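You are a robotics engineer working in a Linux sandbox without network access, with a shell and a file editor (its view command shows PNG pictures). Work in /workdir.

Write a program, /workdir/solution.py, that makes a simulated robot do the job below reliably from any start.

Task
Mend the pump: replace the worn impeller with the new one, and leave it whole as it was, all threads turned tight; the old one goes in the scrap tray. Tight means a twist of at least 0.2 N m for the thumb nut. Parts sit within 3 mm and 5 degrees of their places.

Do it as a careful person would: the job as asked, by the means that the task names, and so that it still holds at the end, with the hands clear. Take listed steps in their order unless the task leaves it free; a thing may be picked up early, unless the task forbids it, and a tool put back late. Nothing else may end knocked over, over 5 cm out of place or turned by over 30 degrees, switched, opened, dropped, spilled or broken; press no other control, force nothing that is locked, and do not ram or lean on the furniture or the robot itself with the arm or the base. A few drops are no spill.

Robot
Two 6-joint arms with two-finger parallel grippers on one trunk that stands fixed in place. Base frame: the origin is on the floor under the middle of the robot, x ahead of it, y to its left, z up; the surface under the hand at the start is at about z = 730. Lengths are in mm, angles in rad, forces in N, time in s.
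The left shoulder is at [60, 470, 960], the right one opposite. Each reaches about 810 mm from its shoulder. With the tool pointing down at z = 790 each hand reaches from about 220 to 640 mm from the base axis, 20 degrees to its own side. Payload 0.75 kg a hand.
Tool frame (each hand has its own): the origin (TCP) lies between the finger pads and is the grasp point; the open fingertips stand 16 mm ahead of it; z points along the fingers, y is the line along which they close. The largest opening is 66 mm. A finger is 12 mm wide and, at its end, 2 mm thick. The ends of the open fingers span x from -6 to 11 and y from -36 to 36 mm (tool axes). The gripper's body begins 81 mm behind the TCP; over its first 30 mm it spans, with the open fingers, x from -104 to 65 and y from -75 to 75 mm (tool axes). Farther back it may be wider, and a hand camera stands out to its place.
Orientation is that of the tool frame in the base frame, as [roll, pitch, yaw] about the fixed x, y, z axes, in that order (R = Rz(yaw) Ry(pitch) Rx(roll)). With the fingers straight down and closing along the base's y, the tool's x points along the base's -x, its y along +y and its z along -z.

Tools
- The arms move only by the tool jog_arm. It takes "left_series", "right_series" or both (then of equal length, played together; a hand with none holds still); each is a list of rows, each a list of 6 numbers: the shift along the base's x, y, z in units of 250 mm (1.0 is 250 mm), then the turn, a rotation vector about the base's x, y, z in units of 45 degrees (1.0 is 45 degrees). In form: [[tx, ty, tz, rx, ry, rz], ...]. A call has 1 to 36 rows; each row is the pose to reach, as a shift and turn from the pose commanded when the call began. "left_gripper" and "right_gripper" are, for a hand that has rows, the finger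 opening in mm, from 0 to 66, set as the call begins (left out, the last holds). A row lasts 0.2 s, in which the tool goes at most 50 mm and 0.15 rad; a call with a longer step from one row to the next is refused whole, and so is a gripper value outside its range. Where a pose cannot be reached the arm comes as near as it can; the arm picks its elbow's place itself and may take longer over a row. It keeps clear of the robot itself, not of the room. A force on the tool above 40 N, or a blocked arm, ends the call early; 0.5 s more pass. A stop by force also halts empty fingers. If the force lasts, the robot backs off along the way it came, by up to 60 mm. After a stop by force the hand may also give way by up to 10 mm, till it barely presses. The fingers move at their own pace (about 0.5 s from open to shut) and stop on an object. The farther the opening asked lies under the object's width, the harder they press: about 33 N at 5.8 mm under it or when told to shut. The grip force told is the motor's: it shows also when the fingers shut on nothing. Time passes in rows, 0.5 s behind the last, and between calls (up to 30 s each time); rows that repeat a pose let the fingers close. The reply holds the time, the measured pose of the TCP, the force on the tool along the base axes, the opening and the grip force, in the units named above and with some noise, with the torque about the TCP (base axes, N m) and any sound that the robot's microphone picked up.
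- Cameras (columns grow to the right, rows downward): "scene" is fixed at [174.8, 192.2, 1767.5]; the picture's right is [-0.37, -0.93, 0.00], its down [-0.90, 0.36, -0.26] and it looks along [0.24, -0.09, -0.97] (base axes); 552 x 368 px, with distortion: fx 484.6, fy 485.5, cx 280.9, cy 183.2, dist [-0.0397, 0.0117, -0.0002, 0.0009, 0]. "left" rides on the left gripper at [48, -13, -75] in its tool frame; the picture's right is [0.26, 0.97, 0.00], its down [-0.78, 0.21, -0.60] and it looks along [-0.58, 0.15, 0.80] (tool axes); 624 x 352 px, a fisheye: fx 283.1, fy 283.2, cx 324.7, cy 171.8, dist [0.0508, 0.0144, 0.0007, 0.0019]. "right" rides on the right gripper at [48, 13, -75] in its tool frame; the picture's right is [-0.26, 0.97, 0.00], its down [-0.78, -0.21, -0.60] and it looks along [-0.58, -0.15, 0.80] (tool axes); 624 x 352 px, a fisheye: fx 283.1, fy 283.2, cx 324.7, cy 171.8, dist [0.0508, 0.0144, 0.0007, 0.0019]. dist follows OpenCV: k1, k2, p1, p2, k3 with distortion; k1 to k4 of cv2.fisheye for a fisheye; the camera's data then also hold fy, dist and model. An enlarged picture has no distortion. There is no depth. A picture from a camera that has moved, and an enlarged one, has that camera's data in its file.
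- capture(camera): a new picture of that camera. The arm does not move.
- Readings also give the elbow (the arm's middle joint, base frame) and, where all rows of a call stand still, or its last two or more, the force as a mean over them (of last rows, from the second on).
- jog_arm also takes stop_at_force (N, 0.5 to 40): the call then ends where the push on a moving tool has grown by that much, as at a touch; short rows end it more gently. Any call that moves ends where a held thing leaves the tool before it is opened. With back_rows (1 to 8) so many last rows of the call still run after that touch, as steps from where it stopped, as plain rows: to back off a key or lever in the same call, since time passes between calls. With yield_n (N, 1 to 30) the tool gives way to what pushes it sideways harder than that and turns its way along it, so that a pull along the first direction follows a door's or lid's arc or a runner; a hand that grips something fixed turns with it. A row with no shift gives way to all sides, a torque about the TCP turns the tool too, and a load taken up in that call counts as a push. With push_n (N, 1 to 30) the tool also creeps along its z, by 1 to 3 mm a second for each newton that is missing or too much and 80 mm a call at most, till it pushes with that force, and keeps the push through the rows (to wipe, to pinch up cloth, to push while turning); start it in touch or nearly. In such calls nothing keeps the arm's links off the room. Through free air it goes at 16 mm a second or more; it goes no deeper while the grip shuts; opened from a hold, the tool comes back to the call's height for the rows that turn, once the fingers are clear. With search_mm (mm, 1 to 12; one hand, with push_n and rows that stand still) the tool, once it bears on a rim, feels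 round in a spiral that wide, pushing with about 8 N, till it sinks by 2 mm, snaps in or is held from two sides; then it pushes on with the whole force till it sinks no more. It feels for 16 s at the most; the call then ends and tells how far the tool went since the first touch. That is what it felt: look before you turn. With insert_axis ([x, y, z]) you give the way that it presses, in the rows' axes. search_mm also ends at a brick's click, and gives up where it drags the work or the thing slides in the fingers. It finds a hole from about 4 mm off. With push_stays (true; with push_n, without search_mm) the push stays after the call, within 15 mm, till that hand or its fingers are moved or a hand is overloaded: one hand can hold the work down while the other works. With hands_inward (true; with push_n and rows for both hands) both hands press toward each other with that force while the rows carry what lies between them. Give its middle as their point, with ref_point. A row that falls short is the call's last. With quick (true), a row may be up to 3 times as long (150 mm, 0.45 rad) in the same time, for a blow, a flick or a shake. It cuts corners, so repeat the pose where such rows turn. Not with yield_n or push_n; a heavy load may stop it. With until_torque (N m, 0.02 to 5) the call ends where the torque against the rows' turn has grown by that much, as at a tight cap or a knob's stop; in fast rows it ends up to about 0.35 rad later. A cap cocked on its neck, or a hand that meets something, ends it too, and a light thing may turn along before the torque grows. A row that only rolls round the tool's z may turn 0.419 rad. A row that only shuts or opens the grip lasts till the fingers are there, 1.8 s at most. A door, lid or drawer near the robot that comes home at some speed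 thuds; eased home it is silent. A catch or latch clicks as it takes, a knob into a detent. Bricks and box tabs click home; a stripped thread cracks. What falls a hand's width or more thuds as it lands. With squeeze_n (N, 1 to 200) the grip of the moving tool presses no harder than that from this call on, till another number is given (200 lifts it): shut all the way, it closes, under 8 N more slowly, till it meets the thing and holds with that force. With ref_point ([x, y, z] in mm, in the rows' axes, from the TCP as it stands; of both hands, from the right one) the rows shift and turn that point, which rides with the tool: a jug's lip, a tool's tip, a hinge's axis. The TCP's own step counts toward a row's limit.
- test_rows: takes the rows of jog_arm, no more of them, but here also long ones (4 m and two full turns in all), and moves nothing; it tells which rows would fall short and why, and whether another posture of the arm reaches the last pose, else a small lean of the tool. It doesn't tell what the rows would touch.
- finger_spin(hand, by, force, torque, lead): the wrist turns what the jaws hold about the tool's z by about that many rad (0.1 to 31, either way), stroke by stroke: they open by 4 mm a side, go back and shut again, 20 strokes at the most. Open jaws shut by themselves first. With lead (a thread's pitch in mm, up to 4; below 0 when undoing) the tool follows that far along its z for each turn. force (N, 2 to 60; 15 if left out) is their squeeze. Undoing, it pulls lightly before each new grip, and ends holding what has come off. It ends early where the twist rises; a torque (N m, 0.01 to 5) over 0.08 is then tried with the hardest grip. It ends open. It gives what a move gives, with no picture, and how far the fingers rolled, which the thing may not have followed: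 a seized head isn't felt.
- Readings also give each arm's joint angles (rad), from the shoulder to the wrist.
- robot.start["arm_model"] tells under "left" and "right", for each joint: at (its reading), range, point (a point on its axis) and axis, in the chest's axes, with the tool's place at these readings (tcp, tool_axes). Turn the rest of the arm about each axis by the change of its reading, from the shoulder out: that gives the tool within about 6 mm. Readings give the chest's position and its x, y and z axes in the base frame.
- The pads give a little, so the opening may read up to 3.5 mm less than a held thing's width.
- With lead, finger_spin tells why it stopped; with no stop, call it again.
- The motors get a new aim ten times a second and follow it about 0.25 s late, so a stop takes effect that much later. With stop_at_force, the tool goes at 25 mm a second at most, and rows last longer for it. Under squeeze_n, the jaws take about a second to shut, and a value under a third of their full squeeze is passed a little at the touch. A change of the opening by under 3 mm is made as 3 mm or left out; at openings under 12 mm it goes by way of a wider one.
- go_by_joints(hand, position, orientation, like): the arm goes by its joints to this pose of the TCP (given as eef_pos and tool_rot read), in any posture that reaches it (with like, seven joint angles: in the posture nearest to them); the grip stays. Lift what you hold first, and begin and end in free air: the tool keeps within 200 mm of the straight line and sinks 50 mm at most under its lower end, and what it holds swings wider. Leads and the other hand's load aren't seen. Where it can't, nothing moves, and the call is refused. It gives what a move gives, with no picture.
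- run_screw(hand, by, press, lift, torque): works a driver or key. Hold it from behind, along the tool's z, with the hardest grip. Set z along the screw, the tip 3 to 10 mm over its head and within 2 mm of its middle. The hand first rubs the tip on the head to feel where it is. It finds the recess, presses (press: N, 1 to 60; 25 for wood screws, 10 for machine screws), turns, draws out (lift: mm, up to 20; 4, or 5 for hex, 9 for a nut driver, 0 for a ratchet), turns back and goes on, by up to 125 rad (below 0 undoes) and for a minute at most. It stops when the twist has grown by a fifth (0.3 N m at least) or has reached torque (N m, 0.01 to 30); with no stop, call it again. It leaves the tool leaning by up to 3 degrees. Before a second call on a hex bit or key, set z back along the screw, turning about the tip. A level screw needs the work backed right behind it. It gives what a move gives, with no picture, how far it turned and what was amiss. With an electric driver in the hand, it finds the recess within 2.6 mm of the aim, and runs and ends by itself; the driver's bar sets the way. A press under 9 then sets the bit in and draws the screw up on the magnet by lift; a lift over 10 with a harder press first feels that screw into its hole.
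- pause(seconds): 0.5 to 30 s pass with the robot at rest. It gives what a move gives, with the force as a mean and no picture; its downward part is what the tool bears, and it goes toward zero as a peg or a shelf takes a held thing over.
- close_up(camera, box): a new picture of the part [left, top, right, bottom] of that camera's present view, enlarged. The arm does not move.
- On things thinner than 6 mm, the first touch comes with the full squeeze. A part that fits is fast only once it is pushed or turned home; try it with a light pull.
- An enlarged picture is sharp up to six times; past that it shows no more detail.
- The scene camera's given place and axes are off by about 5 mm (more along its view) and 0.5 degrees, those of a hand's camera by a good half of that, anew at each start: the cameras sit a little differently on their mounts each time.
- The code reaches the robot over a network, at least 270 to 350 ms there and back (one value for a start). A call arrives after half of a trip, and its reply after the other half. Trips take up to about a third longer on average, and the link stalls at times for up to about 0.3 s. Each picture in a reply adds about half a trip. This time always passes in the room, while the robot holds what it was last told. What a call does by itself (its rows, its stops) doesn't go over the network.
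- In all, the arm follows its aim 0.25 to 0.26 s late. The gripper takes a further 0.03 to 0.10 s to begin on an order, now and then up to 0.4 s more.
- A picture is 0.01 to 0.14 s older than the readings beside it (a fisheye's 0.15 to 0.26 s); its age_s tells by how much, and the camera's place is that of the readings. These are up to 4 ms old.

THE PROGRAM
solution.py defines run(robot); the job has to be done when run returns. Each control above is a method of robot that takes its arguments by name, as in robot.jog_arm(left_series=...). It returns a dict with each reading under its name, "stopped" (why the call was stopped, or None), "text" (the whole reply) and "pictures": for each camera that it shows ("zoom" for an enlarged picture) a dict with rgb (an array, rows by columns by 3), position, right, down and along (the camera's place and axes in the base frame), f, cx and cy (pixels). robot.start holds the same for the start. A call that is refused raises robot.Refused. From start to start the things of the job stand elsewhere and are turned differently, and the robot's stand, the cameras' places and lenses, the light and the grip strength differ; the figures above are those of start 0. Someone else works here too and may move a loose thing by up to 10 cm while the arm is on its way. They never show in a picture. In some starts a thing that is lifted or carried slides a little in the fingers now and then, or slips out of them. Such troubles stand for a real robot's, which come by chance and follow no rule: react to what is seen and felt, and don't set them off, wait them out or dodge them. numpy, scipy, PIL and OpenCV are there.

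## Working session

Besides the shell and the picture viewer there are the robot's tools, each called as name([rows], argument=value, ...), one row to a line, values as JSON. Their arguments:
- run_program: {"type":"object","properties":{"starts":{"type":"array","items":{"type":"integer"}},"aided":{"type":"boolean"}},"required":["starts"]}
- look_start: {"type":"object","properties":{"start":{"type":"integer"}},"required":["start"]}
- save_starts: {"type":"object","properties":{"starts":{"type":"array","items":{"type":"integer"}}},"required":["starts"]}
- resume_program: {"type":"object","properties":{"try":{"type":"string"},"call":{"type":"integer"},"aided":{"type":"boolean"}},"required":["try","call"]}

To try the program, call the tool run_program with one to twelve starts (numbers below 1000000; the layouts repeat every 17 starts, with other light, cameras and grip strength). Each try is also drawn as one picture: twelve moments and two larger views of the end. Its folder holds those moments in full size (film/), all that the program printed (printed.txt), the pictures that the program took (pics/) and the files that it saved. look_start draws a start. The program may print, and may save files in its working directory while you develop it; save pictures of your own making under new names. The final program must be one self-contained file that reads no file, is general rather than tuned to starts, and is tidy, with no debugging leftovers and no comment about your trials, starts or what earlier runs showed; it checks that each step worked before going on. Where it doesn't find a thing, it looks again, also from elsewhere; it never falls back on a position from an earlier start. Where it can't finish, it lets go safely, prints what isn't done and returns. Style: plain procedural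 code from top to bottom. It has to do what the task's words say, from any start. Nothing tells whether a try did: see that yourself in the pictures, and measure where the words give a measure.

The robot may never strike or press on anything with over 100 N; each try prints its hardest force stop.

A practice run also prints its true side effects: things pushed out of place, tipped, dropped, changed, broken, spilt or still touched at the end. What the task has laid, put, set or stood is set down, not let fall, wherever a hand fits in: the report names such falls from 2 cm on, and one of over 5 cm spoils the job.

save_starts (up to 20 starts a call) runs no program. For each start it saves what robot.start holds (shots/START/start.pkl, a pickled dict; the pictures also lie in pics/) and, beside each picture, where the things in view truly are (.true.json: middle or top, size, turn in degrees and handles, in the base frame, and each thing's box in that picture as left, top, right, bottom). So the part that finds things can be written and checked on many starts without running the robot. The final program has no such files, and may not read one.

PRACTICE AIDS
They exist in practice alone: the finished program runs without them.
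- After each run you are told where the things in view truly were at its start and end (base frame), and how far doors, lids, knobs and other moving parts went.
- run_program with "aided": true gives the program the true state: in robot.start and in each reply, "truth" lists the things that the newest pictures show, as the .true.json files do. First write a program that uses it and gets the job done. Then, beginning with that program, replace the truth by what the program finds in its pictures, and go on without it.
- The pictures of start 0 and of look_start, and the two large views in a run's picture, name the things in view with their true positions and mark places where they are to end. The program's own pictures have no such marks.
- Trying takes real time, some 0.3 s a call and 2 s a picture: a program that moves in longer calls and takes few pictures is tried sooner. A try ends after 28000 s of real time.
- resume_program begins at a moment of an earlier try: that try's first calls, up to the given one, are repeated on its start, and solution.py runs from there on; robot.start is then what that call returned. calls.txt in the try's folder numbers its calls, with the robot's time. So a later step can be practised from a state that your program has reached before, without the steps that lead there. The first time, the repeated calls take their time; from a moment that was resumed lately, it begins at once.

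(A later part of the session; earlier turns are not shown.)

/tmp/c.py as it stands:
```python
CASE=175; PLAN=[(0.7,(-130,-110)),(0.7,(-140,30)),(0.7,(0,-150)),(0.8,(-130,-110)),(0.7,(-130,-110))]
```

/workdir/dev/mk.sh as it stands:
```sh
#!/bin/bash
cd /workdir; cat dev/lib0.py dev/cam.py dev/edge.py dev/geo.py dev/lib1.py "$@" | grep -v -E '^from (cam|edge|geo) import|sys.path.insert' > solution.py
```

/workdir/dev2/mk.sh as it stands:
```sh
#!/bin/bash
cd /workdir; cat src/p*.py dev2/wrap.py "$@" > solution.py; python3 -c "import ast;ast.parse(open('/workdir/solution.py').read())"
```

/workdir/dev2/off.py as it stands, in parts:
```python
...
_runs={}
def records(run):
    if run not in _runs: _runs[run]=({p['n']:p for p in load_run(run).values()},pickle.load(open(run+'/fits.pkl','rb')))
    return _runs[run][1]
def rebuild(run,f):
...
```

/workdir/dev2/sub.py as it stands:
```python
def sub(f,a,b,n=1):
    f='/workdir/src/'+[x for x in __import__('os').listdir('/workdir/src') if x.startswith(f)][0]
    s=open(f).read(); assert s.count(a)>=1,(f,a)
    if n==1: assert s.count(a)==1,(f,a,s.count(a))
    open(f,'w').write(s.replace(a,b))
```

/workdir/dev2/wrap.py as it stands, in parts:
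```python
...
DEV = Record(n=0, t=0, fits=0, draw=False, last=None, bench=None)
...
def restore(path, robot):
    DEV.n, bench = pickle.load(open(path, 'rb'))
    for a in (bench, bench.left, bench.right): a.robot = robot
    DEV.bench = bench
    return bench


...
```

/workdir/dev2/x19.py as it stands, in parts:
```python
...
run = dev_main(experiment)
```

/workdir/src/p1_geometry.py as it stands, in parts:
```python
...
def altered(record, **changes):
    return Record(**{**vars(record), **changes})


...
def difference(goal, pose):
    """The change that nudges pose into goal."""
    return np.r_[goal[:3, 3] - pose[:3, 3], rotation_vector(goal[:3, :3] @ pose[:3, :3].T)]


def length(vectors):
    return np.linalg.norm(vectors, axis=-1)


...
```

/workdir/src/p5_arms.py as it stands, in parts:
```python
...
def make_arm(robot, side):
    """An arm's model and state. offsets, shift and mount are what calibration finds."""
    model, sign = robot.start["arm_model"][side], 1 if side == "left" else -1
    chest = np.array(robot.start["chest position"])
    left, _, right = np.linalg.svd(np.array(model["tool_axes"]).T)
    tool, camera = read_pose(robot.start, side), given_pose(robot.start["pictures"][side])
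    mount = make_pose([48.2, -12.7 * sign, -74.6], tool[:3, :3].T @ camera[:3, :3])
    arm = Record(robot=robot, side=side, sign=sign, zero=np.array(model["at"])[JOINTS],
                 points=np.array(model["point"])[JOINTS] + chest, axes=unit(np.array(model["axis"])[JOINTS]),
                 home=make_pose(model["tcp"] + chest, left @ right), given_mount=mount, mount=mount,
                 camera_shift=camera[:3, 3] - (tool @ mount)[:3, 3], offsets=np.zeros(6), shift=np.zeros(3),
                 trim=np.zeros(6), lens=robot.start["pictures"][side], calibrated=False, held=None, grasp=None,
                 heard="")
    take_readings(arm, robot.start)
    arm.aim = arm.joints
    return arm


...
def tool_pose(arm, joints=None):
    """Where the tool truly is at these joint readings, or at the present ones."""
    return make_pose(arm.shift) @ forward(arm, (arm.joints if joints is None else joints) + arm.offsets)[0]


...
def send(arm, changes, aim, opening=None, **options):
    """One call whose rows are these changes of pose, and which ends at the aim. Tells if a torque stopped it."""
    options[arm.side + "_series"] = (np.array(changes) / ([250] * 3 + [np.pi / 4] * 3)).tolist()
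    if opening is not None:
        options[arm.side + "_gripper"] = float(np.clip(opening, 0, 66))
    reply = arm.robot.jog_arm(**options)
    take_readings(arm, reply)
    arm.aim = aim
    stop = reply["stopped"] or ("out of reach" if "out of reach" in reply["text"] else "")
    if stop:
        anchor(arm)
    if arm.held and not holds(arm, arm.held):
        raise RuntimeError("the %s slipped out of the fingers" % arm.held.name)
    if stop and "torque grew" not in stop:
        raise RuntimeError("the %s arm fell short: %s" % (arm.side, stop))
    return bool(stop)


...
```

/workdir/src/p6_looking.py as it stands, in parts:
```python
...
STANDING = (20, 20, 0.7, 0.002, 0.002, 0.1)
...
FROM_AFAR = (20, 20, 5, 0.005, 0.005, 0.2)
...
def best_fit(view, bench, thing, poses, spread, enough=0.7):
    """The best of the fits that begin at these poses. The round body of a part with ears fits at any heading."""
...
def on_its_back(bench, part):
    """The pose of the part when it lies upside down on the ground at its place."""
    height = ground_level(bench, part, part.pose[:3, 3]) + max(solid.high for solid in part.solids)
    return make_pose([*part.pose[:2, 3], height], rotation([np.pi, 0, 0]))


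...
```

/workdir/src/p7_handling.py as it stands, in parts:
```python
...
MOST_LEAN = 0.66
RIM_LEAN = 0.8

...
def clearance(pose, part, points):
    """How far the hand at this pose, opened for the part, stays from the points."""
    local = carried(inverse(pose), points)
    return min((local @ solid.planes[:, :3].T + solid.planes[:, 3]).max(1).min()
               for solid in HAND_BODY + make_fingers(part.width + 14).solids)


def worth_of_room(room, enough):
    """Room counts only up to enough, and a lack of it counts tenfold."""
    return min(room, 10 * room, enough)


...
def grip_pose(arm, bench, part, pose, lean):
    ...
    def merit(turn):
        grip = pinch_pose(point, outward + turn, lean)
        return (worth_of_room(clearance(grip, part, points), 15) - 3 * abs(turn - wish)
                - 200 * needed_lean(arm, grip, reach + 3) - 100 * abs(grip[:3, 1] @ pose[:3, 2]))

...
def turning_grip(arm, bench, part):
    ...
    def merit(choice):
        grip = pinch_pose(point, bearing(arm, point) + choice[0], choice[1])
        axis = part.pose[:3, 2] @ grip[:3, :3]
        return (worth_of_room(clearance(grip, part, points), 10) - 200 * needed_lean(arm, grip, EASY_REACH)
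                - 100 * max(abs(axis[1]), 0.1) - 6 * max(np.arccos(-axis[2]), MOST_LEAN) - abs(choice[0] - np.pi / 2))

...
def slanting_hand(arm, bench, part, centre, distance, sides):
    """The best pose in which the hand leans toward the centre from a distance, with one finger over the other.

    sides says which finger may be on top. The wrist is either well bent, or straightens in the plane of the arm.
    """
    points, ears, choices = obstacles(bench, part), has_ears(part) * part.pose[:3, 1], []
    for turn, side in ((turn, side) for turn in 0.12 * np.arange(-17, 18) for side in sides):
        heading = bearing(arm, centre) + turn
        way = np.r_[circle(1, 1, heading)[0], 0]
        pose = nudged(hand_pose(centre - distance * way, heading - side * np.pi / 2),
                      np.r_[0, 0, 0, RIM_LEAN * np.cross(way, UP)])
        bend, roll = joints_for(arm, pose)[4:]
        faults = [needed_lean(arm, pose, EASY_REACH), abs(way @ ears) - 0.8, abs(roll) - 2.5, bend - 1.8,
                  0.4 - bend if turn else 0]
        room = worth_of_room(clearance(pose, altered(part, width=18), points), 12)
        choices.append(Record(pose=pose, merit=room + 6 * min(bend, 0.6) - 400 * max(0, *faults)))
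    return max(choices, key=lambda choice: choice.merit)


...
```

```bash
cd /workdir; cat dev2/sub.py; cp -r src src_old10; cat > /tmp/e.py <<'E'
exec(open('/workdir/dev2/sub.py').read())
sub('p5', '''                 heard="")''', '''                 heard="", barred=[])''')
sub('p5', '''    if stop and "torque grew" not in stop:
''', '''    if stop == "out of reach":
        arm.barred.append(tool_pose(arm))
    if stop and "torque grew" not in stop:
''')
sub('p7', '''def worth_of_room(room, enough):
    """Room counts only up to enough, and a lack of it counts tenfold."""
    return min(room, 10 * room, enough)
''', '''def worth_of_room(arm, pose, part, points, enough):
    """Room for the hand counts only up to enough and a lack of it tenfold. A pose that proved out of reach is bad."""
    room = clearance(pose, part, points)
    barred = sum(length(difference(pose, other) * [1, 1, 1, 200, 200, 200]) < 70 for other in arm.barred)
    return min(room, 10 * room, enough) - 40 * barred
''')
sub('p7', "worth_of_room(clearance(grip, part, points), 15)", "worth_of_room(arm, grip, part, points, 15)")
sub('p7', "worth_of_room(clearance(grip, part, points), 10)", "worth_of_room(arm, grip, part, points, 10)")
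sub('p7', "worth_of_room(clearance(pose, altered(part, width=18), points), 12)", "worth_of_room(arm, pose, altered(part, width=18), points, 12)")
sub('p7', "RIM_LEAN = 0.8", "RIM_LEAN = 0.75")
E
python3 /tmp/e.py; grep -n "worth_of_room" src/*.py
python3 - <<'E'
s=open('/workdir/dev2/wrap.py').read()
s=s.replace("""    for a in (bench, bench.left, bench.right): a.robot = robot
    DEV.bench = bench""","""    for a in (bench, bench.left, bench.right): a.robot = robot; a.barred = []
    DEV.bench = bench""")
open('/workdir/dev2/wrap.py','w').write(s)
E
echo "CASE=175; PLAN=[(0.75,(-130,-110)),(0.75,(-140,30)),(0.75,(-130,-110))]" > /tmp/c.py; dev2/mk.sh /tmp/c.py dev2/x19.py
```

```text
def sub(f,a,b,n=1):
    f='/workdir/src/'+[x for x in __import__('os').listdir('/workdir/src') if x.startswith(f)][0]
    s=open(f).read(); assert s.count(a)>=1,(f,a)
    if n==1: assert s.count(a)==1,(f,a,s.count(a))
    open(f,'w').write(s.replace(a,b))
src/p7_handling.py:40:def worth_of_room(arm, pose, part, points, enough):
src/p7_handling.py:62:        return (worth_of_room(arm, grip, part, points, 15) - 3 * abs(turn - wish)
src/p7_handling.py:87:        return (worth_of_room(arm, grip, part, points, 10) - 200 * needed_lean(arm, grip, EASY_REACH)
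src/p7_handling.py:273:        room = worth_of_room(arm, pose, altered(part, width=18), points, 12)
```

resume_program(try="049_start175", call=210, aided=true)

```text
start 175: the program ran to its end; ended at 682 s after 76 calls; force stops 0; side effects: none; picture: runs/056_start175/film.png
truly, at the start (base frame, mm): new impeller middle [538.0, -184.0, 753.0], turned 43.0 degrees; pump cover middle [429.0, 130.0, 852.0], turned -90.0 degrees; inlet strainer middle [429.0, 130.0, 863.0], turned -90.0 degrees; thumb nut middle [429.0, 196.0, 858.0], turned -90.0 degrees; thumb nut middle [429.0, 64.0, 858.0], turned -90.0 degrees; scrap tray top [339.0, -140.0, 746.0], turned -90.0 degrees; coolant pump middle [436.0, 130.0, 802.0], turned -90.0 degrees; scrap tray middle [339.0, -140.0, 754.0], turned -90.0 degrees; pump board middle [409.0, 130.0, 742.0], turned -90.0 degrees; leaflet middle [713.0, 110.0, 863.0], turned -86.0 degrees
truly, at the end (base frame, mm): new impeller middle [538.0, -184.0, 753.0], turned 43.0 degrees; pump cover middle [480.0, 433.0, 754.0], turned -90.0 degrees; inlet strainer middle [350.0, 433.0, 759.0], turned -90.0 degrees; hub cap middle [501.0, 308.0, 749.0], turned -56.0 degrees; thumb nut middle [428.0, 225.0, 750.0], turned 175.0 degrees; thumb nut middle [358.0, 304.0, 755.0], turned 151.0 degrees; worn impeller middle [301.0, -12.0, 753.0], turned 63.0 degrees; scrap tray top [339.0, -140.0, 746.0], turned -90.0 degrees
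Trouble: the left arm fell short: out of reach.
0.75 True left (294.5 6.1 763.9 | h 179.1 tilt 0.0 -0.0) 3.14 [(302.0, 6.0, 753.0, 2.0, 180)]
0.75 True left (292.1 243.5 763.9 | h 178.3 tilt 0.0 -0.0) 3.14 [(297.0, 243.0, 753.0, -66.0, 180)]
Trouble: the worn impeller is not where it was.
0.75 True left (294.1 -12.5 741.3 | h -2.6 tilt 0.0 0.0) 0.00 [(301.0, -12.0, 753.0, 63.0, 0)]
```

```bash
cd /workdir; grep -n -B22 -A3 "not where it was" runs/056_start175/dev.txt | cut -c1-200 | head -60; echo "CASE=173; PLAN=[(0.75,(50,305)),(0.75,(50,305)),(0.75,(50,305))]" > /tmp/c.py; dev2/mk.sh /tmp/c.py dev2/x19.py
```

```text
181-[247 601s] CHECKPOINT 02 call 247
182-[247 601s] TURN_OVER worn impeller
183-[247 601s]   SLANT left (1, -1) 15.6
184-[247 601s]   SLANT right (1, -1) 8.0
185-[247 601s]   SLANT left (1, -1) 15.6
186-[248 609s]     move left (297.3 274.1 965.6 | h -9.7 tilt -6.6 -38.5) off [ 0.04  0.26  1.09  0.1  -0.59 -0.13] F [ 1.7 -0.3  0.6] T [ 0.04  0.07 -0.05] w 66.1 0
187-[248 609s]       joints [ 0.26 -0.16  2.26  0.79  1.14 -0.32]
188-[249 612s]     move left (297.3 274.1 809.1 | h -9.7 tilt -6.6 -38.5) off [ 2.07 -0.41  1.04  0.08 -0.18  0.01] F [ 0.5  1.  -0.3] T [-0.08  0.06 -0.09] w 66.1 0
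189-[249 612s]       joints [ 0.26  0.31  2.4   1.15  0.82 -0.94]
190-[250 612s]   fit 82 worn impeller share 0.14 n 19 (288.4 236.3 764.2 | h 178.3 tilt 2.8 1.7) moved [-3.67 -7.15  0.29  1.74 -2.79 -0.01] [(315.0, 179.0, 753.0, -65.0, 180)]
191-[250 612s]   fit 83 worn impeller share 0.22 n 35 (288.2 231.5 756.5 | h 51.9 tilt 2.1 4.4) moved [ -3.9  -11.97  -2.41  -4.38   2.09   0.03] [(315.0, 179.0, 753.0, -65.0, 180)]
192-[250 612s]   fit 84 worn impeller share 0.14 n 25 (293.1 236.8 754.8 | h 51.5 tilt 1.8 -13.0) moved [ 1.02 -7.35 -4.15 -1.17  1.89 -0.15] [(315.0, 179.0, 753.0, -65.0, 180)]
193-[250 612s]   fit 85 worn impeller share 0.19 n 30 (296.9 236.1 757.4 | h 51.8 tilt 12.3 3.4) moved [ 5.43 -7.38 -1.63 -3.36 -1.93  0.38] [(315.0, 179.0, 753.0, -65.0, 180)]
194-[250 612s]   fit 86 worn impeller share 0.19 n 26 (300.0 237.5 763.1 | h 51.9 tilt -3.7 14.5) moved [ 7.91 -5.36  4.14 -0.36 -3.71  0.53] [(315.0, 179.0, 753.0, -65.0, 180)]
195-[250 612s]   fit 87 worn impeller share 0.19 n 30 (299.0 233.7 756.5 | h 51.8 tilt -16.9 0.1) moved [ 6.32 -9.8  -2.51 -0.13 -2.86 -0.02] [(315.0, 179.0, 753.0, -65.0, 180)]
196-[250 612s]   fit 88 worn impeller share 0.40 n 67 (296.1 254.0 769.7 | h 51.8 tilt 0.6 -41.3) moved [ 4.09  9.05 10.35 11.69  0.68  0.17] [(315.0, 179.0, 753.0, -65.0, 180)]
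197-[250 612s]   fit 89 worn impeller share 0.19 n 33 (298.5 238.4 756.6 | h 51.8 tilt 26.8 -15.0) moved [ 7.66 -5.82 -2.8  -1.35 -1.43  0.08] [(315.0, 179.0, 753.0, -65.0, 180)]
198-[250 612s]   fit 90 worn impeller share 0.17 n 29 (288.5 233.8 762.7 | h 51.9 tilt 29.4 16.3) moved [-2.29 -8.99  3.33 -0.21  1.67 -0.17] [(315.0, 179.0, 753.0, -65.0, 180)]
199-[250 612s]   fit 91 worn impeller share 0.12 n 15 (296.8 240.1 762.5 | h 51.9 tilt -1.5 34.2) moved [ 4.78 -1.98  3.18 -2.33 -1.51  0.54] [(315.0, 179.0, 753.0, -65.0, 180)]
200-[250 612s]   fit 92 worn impeller share 0.18 n 23 (296.5 231.9 760.0 | h 51.9 tilt -32.6 18.3) moved [  3.23 -10.89   0.65  -2.78  -5.75   0.16] [(315.0, 179.0, 753.0, -65.0, 180)]
201-[250 612s]   fit 93 worn impeller share 0.18 n 28 (299.1 232.1 756.2 | h 52.3 tilt -32.0 -13.2) moved [  5.81 -12.1   -3.16  -2.98  -4.55  -1.02] [(315.0, 179.0, 753.0, -65.0, 180)]
202-[250 612s]   fit 94 worn impeller share 0.11 n 15 (288.3 236.2 764.0 | h -180.0 tilt -0.0 0.0) moved [-3.8  -7.31 -0.01  0.    0.    0.  ] [(315.0, 179.0, 753.0, -65.0, 180)]
203:[250 612s] TROUBLE in turn_over the worn impeller is not where it was
204-[250 612s] RECOVER
205-[251 615s]     fingers 66.0 F [0.3 0.7 0.6] T [-0.05  0.06 -0.08] w 66.1 0
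206-[252 618s]     move left (299.4 273.5 830.2 | h -9.7 tilt -6.4 -38.4) off [ 1.51 -0.27 -0.75 -0.2  -0.2  -0.2 ] F [ 1.9 -0.7 -1.1] T [ 0.    0.01 -0.04] w 66.1 0
```

resume_program(try="049_start173", call=373, aided=true)

```text
start 173: the program ran to its end; ended at 1079 s after 65 calls; force stops 0; side effects: none; picture: runs/057_start173/film.png
truly, at the start (base frame, mm): new impeller middle [624.0, -146.0, 752.0], turned -8.0 degrees; pump cover middle [479.0, 130.0, 852.0], turned -90.0 degrees; inlet strainer middle [479.0, 130.0, 863.0], turned -90.0 degrees; thumb nut middle [479.0, 196.0, 858.0], turned -90.0 degrees; thumb nut middle [479.0, 64.0, 858.0], turned -90.0 degrees; scrap tray top [480.0, -37.0, 746.0], turned 93.0 degrees; coolant pump middle [486.0, 130.0, 802.0], turned -90.0 degrees; scrap tray middle [480.0, -37.0, 754.0], turned 93.0 degrees; pump board middle [459.0, 130.0, 742.0], turned -90.0 degrees
truly, at the end (base frame, mm): new impeller middle [480.0, 130.0, 831.0], turned 65.0 degrees; pump cover middle [523.0, 429.0, 754.0], turned 135.0 degrees; inlet strainer middle [397.0, 435.0, 759.0], turned -90.0 degrees; hub cap middle [479.0, 130.0, 849.0], turned -91.0 degrees; thumb nut middle [478.0, 310.0, 750.0], turned 174.0 degrees; thumb nut middle [409.0, 308.0, 750.0], turned 161.0 degrees; worn impeller middle [481.0, -37.0, 757.0], turned -144.0 degrees; scrap tray top [480.0, -37.0, 746.0], turned 93.0 degrees
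0.75 True left (538.5 429.0 765.4 | h 178.5 tilt -0.0 -0.0) 3.14 [(536.0, 427.0, 754.0, -92.0, 180)]
0.75 True left (538.0 426.9 765.4 | h -105.1 tilt -0.0 -0.0) 3.14 [(535.0, 424.0, 754.0, -15.0, 180)]
0.75 True left (526.5 431.6 739.5 | h 44.9 tilt 0.0 0.0) 0.00 [(523.0, 429.0, 754.0, 135.0, 0)]
```

```bash
cd /workdir; cat > dev2/t_back2.py <<'E'
exec(open('/workdir/dev2/off.py').read())
from multiprocessing import Pool
def job(run):
    out=[]; seen=set()
    for f in records(run):
        if f['name'] not in('worn impeller','new impeller','cover','strainer') or any(f['held']) or (f['n'],f['name']) in seen: continue
        if tuple(f['spread']) not in (STANDING,FROM_AFAR): continue
        seen.add((f['n'],f['name']))
        v,b,t=rebuild(run,f)
        up=best_fit(v,b,t,[t.pose],f['spread'])
        bk=best_fit(v,b,t,[on_its_back(b,t)],STANDING)
        out.append((f['name'],v.camera,up.share,bk.share,bk.count,run[5:],f['k']))
    return out
if __name__=='__main__':
    R=sum(Pool(2).map(job,sorted(glob.glob('runs/048_*'))),[])
    for name in ('worn impeller','new impeller','cover','strainer'):
        for cam in('scene','left','right'):
            r=[x for x in R if x[0]==name and x[1]==cam]
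            if r:
                w=max(r,key=lambda x:x[3]-x[2]); print(name,cam,len(r),'up min %.2f'%min(x[2] for x in r),'back max %.2f'%max(x[3] for x in r),'closest %.2f/%.2f n%d'%w[2:5],w[5:])
E
time python3 dev2/t_back2.py
```

```text
worn impeller left 14 up min 0.78 back max 0.37 closest 0.78/0.29 n34 ('048_start153', 44)
worn impeller right 22 up min 0.62 back max 0.38 closest 0.62/0.20 n24 ('048_start155', 80)
new impeller scene 12 up min 0.39 back max 0.82 closest 0.66/0.82 n122 ('048_start160', 3)
new impeller left 12 up min 0.63 back max 0.39 closest 0.73/0.39 n46 ('048_start158', 64)
new impeller right 23 up min 0.27 back max 0.42 closest 0.27/0.21 n18 ('048_start156', 64)
cover left 24 up min 0.82 back max 0.56 closest 0.82/0.51 n115 ('048_start156', 38)
strainer left 24 up min 0.84 back max 0.54 closest 0.84/0.54 n59 ('048_start155', 112)
real	1m16.514s
user	2m29.402s
sys	0m0.285s
```

```bash
cd /workdir; cat dev2/drops.py | head -30; python3 dev2/drops.py 049 | cut -c1-200 | head -90; ls runs | cut -c1-3 | uniq -c | tail -22 | tr '\n' ' '
```

```text
import sys,re,glob,os
for a in sys.argv[1:]:
  for run in sorted(glob.glob('/workdir/runs/%s*'%a)):
    L=open(run+'/dev.txt').read().split('\n'); print('==',os.path.basename(run),open(run+'/printed.txt').read().strip().split('\n')[-1][:60]); cur=None; step=''
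    def flush():
        if cur: print('  ',' '.join(cur)[:330])
    for l in L:
        m=re.match(r'\[(\d+) (\d+)s\] +(.*)',l)
        if not m:
            if l.strip(): print(l[:140])
            continue
        n,t,x=m.groups()
        if x.startswith('CHECKPOINT'): flush(); cur=None; step=x.split()[1]; n0=int(n)
        if x.startswith('DROP'):
            q=re.search(r'DROP (.*) row (\d+) from \((\S+) (\S+) (\S+)',x); cur=(cur or [step])+['@%s %s(%.0f,%.0f,%.0f)'%(n,q.group(1).split()[-1] if 'imp' not in x else q.group(1).split()[0],*map(float,q.groups()[2:]))]; skip=1
        elif x.startswith('FOUND'):
            q=re.search(r'\((\S+) (\S+) (\S+) .*\) tilt (\d+) (.*)',x); p=[float(v) for v in q.groups()[:3]]; T=eval(q.group(5)); T=min(T,key=lambda t:abs(t[0]-p[0])+abs(t[1]-p[1])) if T else None
            cur.append('-> @%s z%.0f t%s'%(n,p[2]-742,q.group(4))+(' [true %+.0f,%+.0f z%.0f t%d]'%(T[0]-p[0],T[1]-p[1],T[2]-742,T[4]) if T else ' [-]'))
        elif x.startswith('TROUBLE'):
            if cur and skip and 'slipped' in x: skip=0; continue
            cur=(cur or [step])+['| %s %s'%(n,re.sub(r'the |thumb |right |left ','',x[11:]))]; skip=0
    flush()
== 049_start164 The pump is mended.
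   01 @61 nut(-62,159,162) -> @68 z2 t0 [true +4,-5 z8 t0]
   02 @111 nut(1,179,26) -> @120 z2 t0 [true +4,-5 z8 t0]
   03 @130 strainer(-79,295,152) -> @135 z-0 t0 [true +4,-3 z17 t0]
   04 @146 cover(29,167,156) -> @158 z0 t0 [true +4,-8 z22 t11]
   05 @166 cap(-1,1,115) -> @175 z100 t0 [true +1,-4 z108 t0]
   06 @210 worn(-2,1,123) -> @216 z78 t0 [true +3,-4 z89 t0]
   07 @284 new(-130,-120,94) -> @291 z1 t0 [true +2,-2 z11 t0]
   11 @417 nut(-68,154,138) -> @424 z22 t178 [true +6,-4 z8 t180]
   12 @558 nut(-0,67,124) -> @567 z117 t0 [true +4,-5 z122 t0]
== 049_start165 The pump is mended.
   01 @61 nut(-49,106,157) -> @68 z2 t0 [true +6,+4 z8 t0]
   03 @134 strainer(-84,304,129) -> @141 z0 t0 [true +6,+4 z17 t0]
   06 @194 worn(-86,-78,152) -> @199 z2 t0 [true +4,+5 z15 t7]
   07 @268 new(-15,-147,151) -> @273 z2 t0 [true +5,+4 z11 t0]
   11 @426 nut(-60,103,140) -> @433 z21 t178 [true +6,+3 z8 t180]
== 049_start166 The pump is mended.
   01 @62 nut(-67,179,29) -> @71 z2 t0 [true -14,+8 z8 t0]
   02 @117 nut(1,170,157) -> @124 z3 t0 [true -12,+9 z8 t0]
   03 @132 strainer(-1,1,133) -> @139 z104 t0 [true -13,+10 z121 t0]
   04 @171 cover(23,135,153) -> @178 z-1 t58 [true -127,-174 z23 t12]
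   05 | 197 set_down hub cap is not where it was
   07 @276 new(-132,-119,125) -> @283 z3 t0 [true -10,+10 z11 t0]
   08 | 339 set_down hub cap is not where it was
   09 | 373 pick cover is not where it was
   11 @498 nut(-77,171,134) -> @505 z4 t35 [true -16,+3 z10 t37]
   12 @617 nut(0,126,156) -> @624 z2 t0 [true -14,+10 z8 t0]
== 049_start167 The pump is mended.
   02 @113 nut(-1,178,127) -> @122 z2 t0 [true -4,+5 z8 t0]
   04 @152 cover(52,306,156) -> @157 z-2 t0 [true -5,+8 z12 t0]
   05 @164 cap(-0,0,118) -> @173 z100 t0 [true -5,+6 z108 t0]
   06 | 235 pick worn impeller is not where it was
   09 @364 cover(-2,2,154) -> @370 z97 t0 [true -4,+6 z110 t0] | 390 insert cover did not go on
   10 @442 strainer(-1,1,146) -> @448 z105 t0 [true -3,+6 z121 t0]
== 049_start168 Not done: lay the worn impeller in the scrap tray; fit the n
   01 @61 nut(-34,55,160) -> @71 z135 t133 [true -10,+100 z116 t0] | 74 pick nut is not where it was
   02 @135 nut(-2,67,158) -> @142 z118 t24 [true +2,-4 z123 t24]
   04 @196 cover(52,304,127) -> @203 z-3 t0 [true +2,-6 z12 t0]
   06 @233 worn(-66,-61,154) | 273 search worn impeller is not to be found -> @300 z2 t0 [true +3,-1 z11 t180] | 315 pick worn impeller is not where it was | 359 pick fingers missed worn impeller | 37
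== 049_start169 Not done: fit the cover; fit the strainer; tighten the right
   01 @78 nut(-58,143,157) -> @85 z2 t0 [true +0,-1 z8 t0]
   02 @130 nut(-1,178,30) -> @139 z2 t0 [true -0,-1 z8 t0]
   03 @149 strainer(-68,254,150) -> @156 z0 t0 [true -0,-1 z17 t0]
   04 @170 cover(55,303,126) -> @177 z-2 t0 [true -2,-1 z12 t0]
   06 | 240 scrap worn impeller slipped out of fingers
   07 @286 new(93,-318,83) -> @292 z2 t0 [true +5,+1 z11 t0]
   08 @364 cap(70,176,137) -> @371 z1 t0 [true -2,-1 z7 t0]
   09 @410 cover(12,93,155) | 454 search cover is not to be found | 496 search cover is not to be found | 538 search cover is not to be found | 580 search cover is not to be found | 622 search cover i
== 049_start170 The pump is mended.
   01 @60 nut(-68,181,149) -> @69 z2 t0 [true -6,-1 z8 t0]
   06 @208 worn(-98,-259,61) -> @239 z7 t0 [true -133,-102 z15 t0] | 246 pick worn impeller is not where it was
   07 @319 new(34,-164,113) -> @324 z3 t0 [true -5,-0 z11 t0]
   09 @396 cover(-1,-1,153) -> @402 z97 t0 [true -6,-0 z110 t0]
   11 @477 nut(-75,176,136) -> @484 z2 t0 [true -6,-1 z8 t0]
== 049_start171 Not done: fit the new impeller; press on the hub cap; fit th
   01 @59 nut(0,-66,160) -> @66 z117 t0 [true +3,+11 z122 t0]
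   02 @154 nut(-0,94,159) -> @161 z0 t0 [true -0,+12 z8 t0]
   04 @188 cover(-0,0,124) -> @195 z97 t0 [true +1,+12 z110 t0]
   06 @246 worn(-0,0,124) -> @253 z78 t0 [true +2,+11 z89 t0]
   07 @322 new(-47,-197,150) -> @327 z6 t25 [true -2,+16 z25 t23] | 330 pick new impeller is not where it was | 338 pick new impeller is not where it was | 346 pick new impeller is not where it was | 
== 049_start172 Not done: fit the strainer; tighten the right thumb nut; tig
   01 @126 nut(-1,-65,152) -> @133 z118 t0 [true +1,-5 z122 t0]
   04 @275 cover(2,7,149) -> @281 z119 t0 [true -1,-4 z132 t0]
   05 @311 cap(-0,1,114) -> @320 z100 t0 [true -2,-3 z108 t0]
   07 @418 new(88,-319,83) -> @425 z2 t0 [true -5,-6 z11 t0] | 464 insert new impeller slipped out of fingers
   08 | 513 insert arm fell short: out of reach
   10 @598 strainer(-28,96,148) -> @608 z120 t29 [true -69,+200 z27 t90] | 611 pick strainer is not where it was | 647 pick strainer is not where it was | 682 pick strainer is not where it was | 717 p
== 049_start173 Not done: fit the cover; fit the strainer; tighten the right
   02 @115 nut(2,179,22) -> @124 z2 t0 [true -2,-3 z8 t0]
   03 @132 strainer(-2,1,148) -> @138 z104 t0 [true +0,-3 z121 t0]
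   04 | 173 park cover slipped out of fingers
   06 @210 worn(-130,-152,93) -> @217 z-1 t0 [true +1,-4 z11 t0]
   07 @271 new(146,-274,151) -> @276 z-1 t13 [true +2,-4 z8 t14]
   09 @371 cover(17,93,155) -> @380 z5 t22 [true -8,-0 z12 t180] | 384 pick cover is not where it was | 395 pick cover is not where it was | 425 pick cover is not where it was | 438 pick cover is not 
== 049_start174 Not done: tighten the right thumb nut; tighten the left thum
   01 @62 nut(-40,76,160) -> @75 z10 t0 [true -0,-6 z16 t0]
   02 @118 nut(-2,68,157) -> @138 z21 t177 [true -0,-2 z8 t180]
   04 @190 cover(0,-0,133) -> @197 z97 t0 [true -0,-3 z110 t0]
   07 | 307 pick new impeller is not where it was @322 new(-96,-137,150) -> @327 z1 t0 [true +2,-6 z11 t0]
   09 @394 cover(54,305,36) -> @401 z-2 t0 [true -5,-2 z12 t0]
   11 @473 nut(-51,72,141) -> @557 z139 t47 [true -45,+193 z13 t90] | 560 pick nut is not where it was | 632 pick nut is not where it was | 706 search nut is not to be found | 717 pick nut is not wher
== 049_start175 Not done: lay the worn impeller in the scrap tray; fit the n
   01 @60 nut(-41,76,158) -> @67 z22 t178 [true +6,-1 z8 t180]
   02 @131 nut(-2,94,158) -> @138 z2 t0 [true +4,+0 z8 t0]
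   04 @169 cover(52,304,141) -> @176 z-2 t0 [true +2,+2 z12 t0]
   05 @190 cap(73,180,28) -> @199 z-0 t0 [true +3,+1 z7 t0]
   06 @208 worn(-67,-60,150) -> @220 z0 t0 [true +2,-2 z11 t180] | 235 pick worn impeller is not where it was | 260 pick worn impeller is not where it was | 270 pick worn impeller is not where it was 
      1 036       1 037      12 038       1 039       1 040      12 041      12 042       3 043       1 044       1 045       2 046      12 047      12 048      12 049      12 050       1 051       1 052       1 053       1 054       1 055       1 056       1 057 
```

```bash
cd /workdir; cat dev2/pic.py; grep -n -E "DROP|FOUND|TROUBLE|CHECKPOINT|SPOT" runs/049_start172/dev.txt | sed -n '/CHECKPOINT 10/,$p' | cut -c1-170 | head -40; ls runs/049_start172/film
```

```text
exec(open('/workdir/dev2/off.py').read())
# pic.py run:n,n ... -> raw pictures by call number
ims=[]
for a in sys.argv[1:]:
    run,ks=a.split(':'); run='runs/'+run; records(run); P=_runs[run][0]
    for k in ks.split(','):
        p=P[int(k)]; im=cv2.imread(p['file']); s=min(624/im.shape[1],368/im.shape[0]); im=cv2.resize(im,None,fx=s,fy=s,interpolation=cv2.INTER_AREA)
        cv2.putText(im,'%s %s'%(run[5:],k),(3,14),cv2.FONT_HERSHEY_SIMPLEX,.45,(0,255,255),1); ims.append(im)
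grid(ims,2 if len(ims)<5 else 3)
679:[583 1202s] CHECKPOINT 10 call 583
695:[598 1237s] DROP strainer row 26 from (-27.5 96.3 148.2 | h 0.0 tilt 0.3 -0.4)
696:[600 1239s] TROUBLE in insert the strainer slipped out of the fingers
700:[601 1241s] SPOT_FROM_HAND left strainer
762:[603 1244s] SPOT_FROM_HAND left strainer
825:[605 1258s] SPOT_FROM_HAND left strainer
920:[608 1276s] FOUND strainer (474.3 44.2 861.9 | h 29.8 tilt -0.4 -27.5) tilt 29 [(405.0, 244.0, 769.0, -108.0, 90)]
938:[611 1293s] TROUBLE in pick the strainer is not where it was
942:[612 1296s] SPOT_FROM_HAND left strainer
1004:[614 1302s] SPOT_FROM_HAND left strainer
1111:[616 1316s] SPOT_FROM_HAND left strainer
1144:[620 1352s] SPOT_FROM_AFAR strainer
1190:[626 1366s] SPOT_FROM_AFAR strainer
1236:[632 1380s] SPOT_FROM_HAND left strainer
1283:[634 1382s] SPOT_FROM_HAND left strainer
1331:[636 1390s] SPOT_FROM_HAND left strainer
1394:[638 1399s] SPOT_FROM_HAND left strainer
1460:[640 1414s] SPOT_FROM_HAND left strainer
1571:[647 1457s] TROUBLE in pick the strainer is not where it was
1575:[648 1460s] SPOT_FROM_HAND right strainer
1622:[650 1463s] SPOT_FROM_HAND right strainer
1669:[652 1472s] SPOT_FROM_HAND right strainer
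1717:[655 1495s] SPOT_FROM_AFAR strainer
1764:[661 1510s] SPOT_FROM_AFAR strainer
1810:[667 1524s] SPOT_FROM_HAND left strainer
1857:[669 1527s] SPOT_FROM_HAND left strainer
1905:[671 1534s] SPOT_FROM_HAND left strainer
1969:[673 1543s] SPOT_FROM_HAND left strainer
2036:[675 1558s] SPOT_FROM_HAND left strainer
2241:[682 1615s] TROUBLE in pick the strainer is not where it was
2245:[683 1618s] SPOT_FROM_HAND right strainer
2297:[685 1621s] SPOT_FROM_HAND right strainer
2345:[687 1636s] SPOT_FROM_HAND right strainer
2393:[690 1658s] SPOT_FROM_AFAR strainer
2440:[696 1673s] SPOT_FROM_AFAR strainer
2486:[702 1686s] SPOT_FROM_HAND left strainer
2533:[704 1689s] SPOT_FROM_HAND left strainer
2581:[706 1697s] SPOT_FROM_HAND left strainer
2645:[708 1705s] SPOT_FROM_HAND left strainer
2711:[710 1720s] SPOT_FROM_HAND left strainer
00_0s.png
01_62s.png
02_144s.png
03_282s.png
04_541s.png
05_748s.png
06_1025s.png
07_1352s.png
08_1658s.png
09_1820s.png
10_1962s.png
11_2120s.png
```

View /workdir/runs/049_start172/film.png

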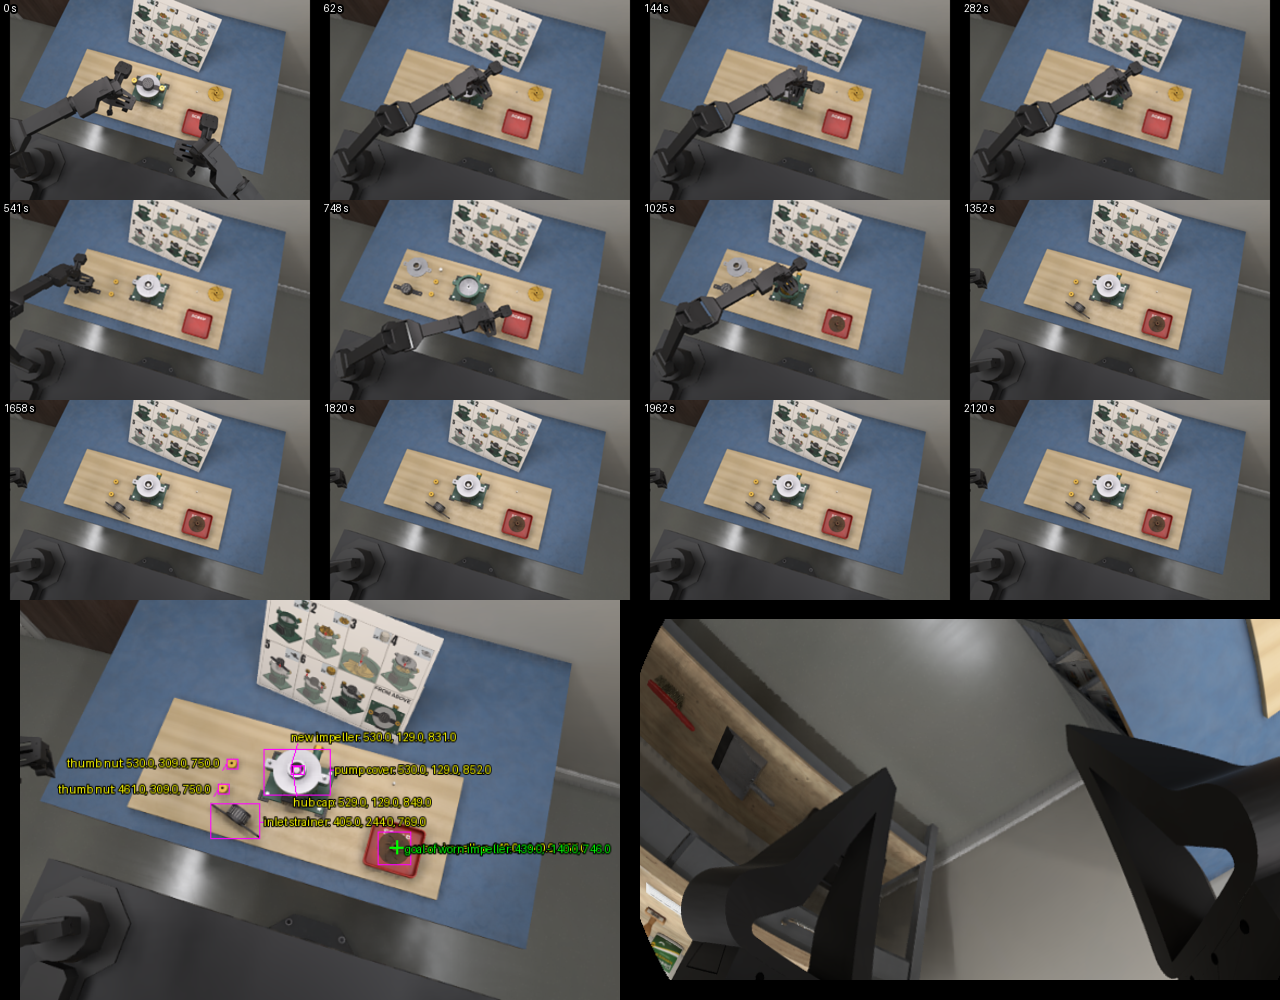

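```bash
cd /workdir; python3 dev2/pic.py 049_start172:602,604,606,613,615,617
```

```text
Traceback (most recent call last):
  File "/workdir/dev2/pic.py", line 7, in <module>
    p=P[int(k)]; im=cv2.imread(p['file']); s=min(624/im.shape[1],368/im.shape[0]); im=cv2.resize(im,None,fx=s,fy=s,interpolation=cv2.INTER_AREA)
      ~^^^^^^^^
KeyError: 602
```

View /workdir/v.png

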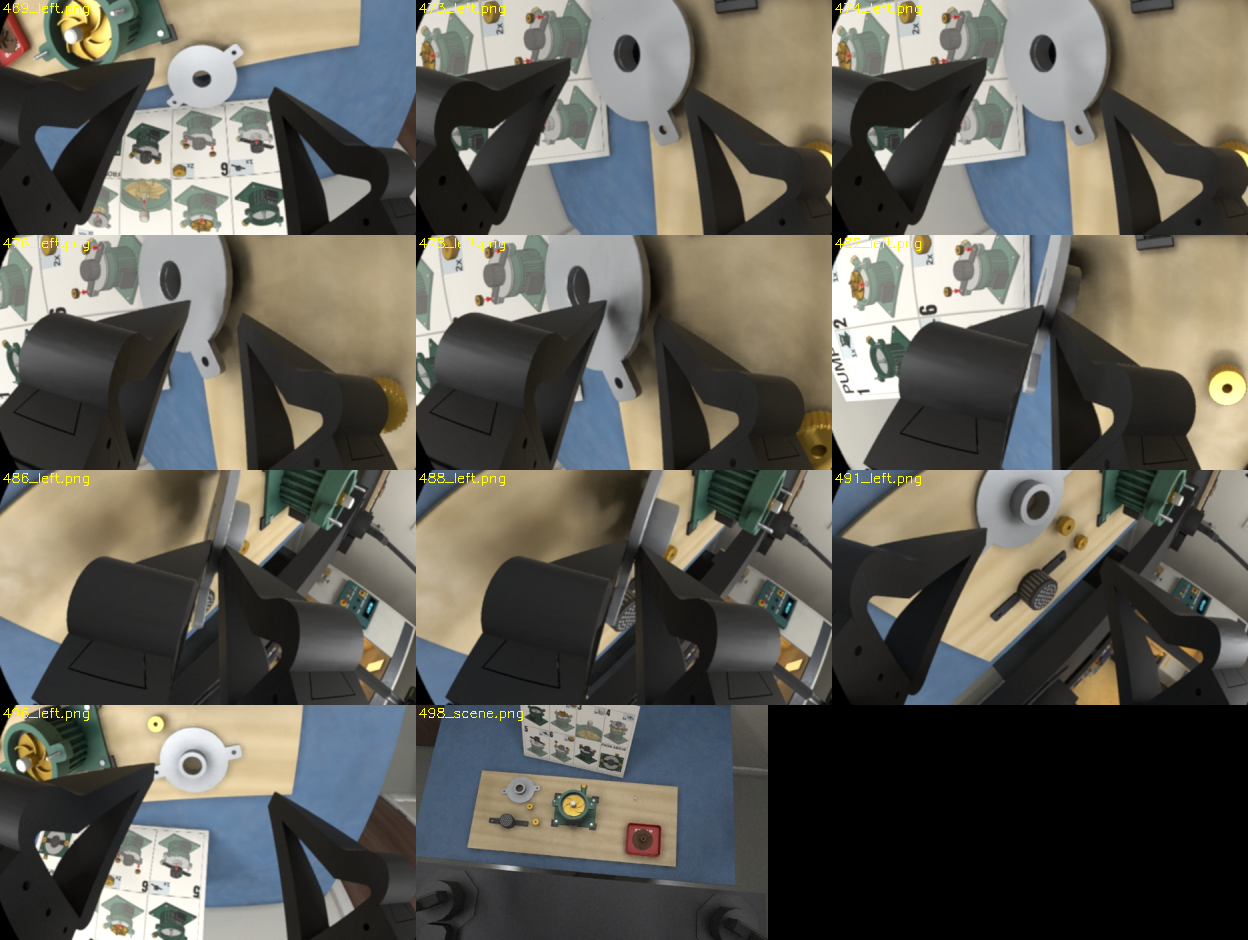

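```bash
cd /workdir; python3 - <<'E'
exec(open('/workdir/dev2/off.py').read())
run='runs/049_start172'; records(run); print([(k,p['camera']) for k,p in _runs[run][0].items() if 595<k<650])
E
python3 dev2/pic.py 049_start172:603,605,607,614,616,618
```

```text
[(603, 'left'), (605, 'left'), (607, 'left'), (608, 'left'), (611, 'left'), (614, 'left'), (616, 'left'), (618, 'left'), (621, 'scene'), (622, 'scene'), (623, 'scene'), (624, 'scene'), (627, 'scene'), (628, 'scene'), (629, 'scene'), (630, 'scene'), (634, 'left'), (636, 'left'), (638, 'left'), (640, 'left'), (642, 'left'), (644, 'left'), (647, 'right')]
```

```bash
cd /workdir; python3 dev2/pic.py 049_start172:603,605,607,614,622,638
```

```text
(no output)
```

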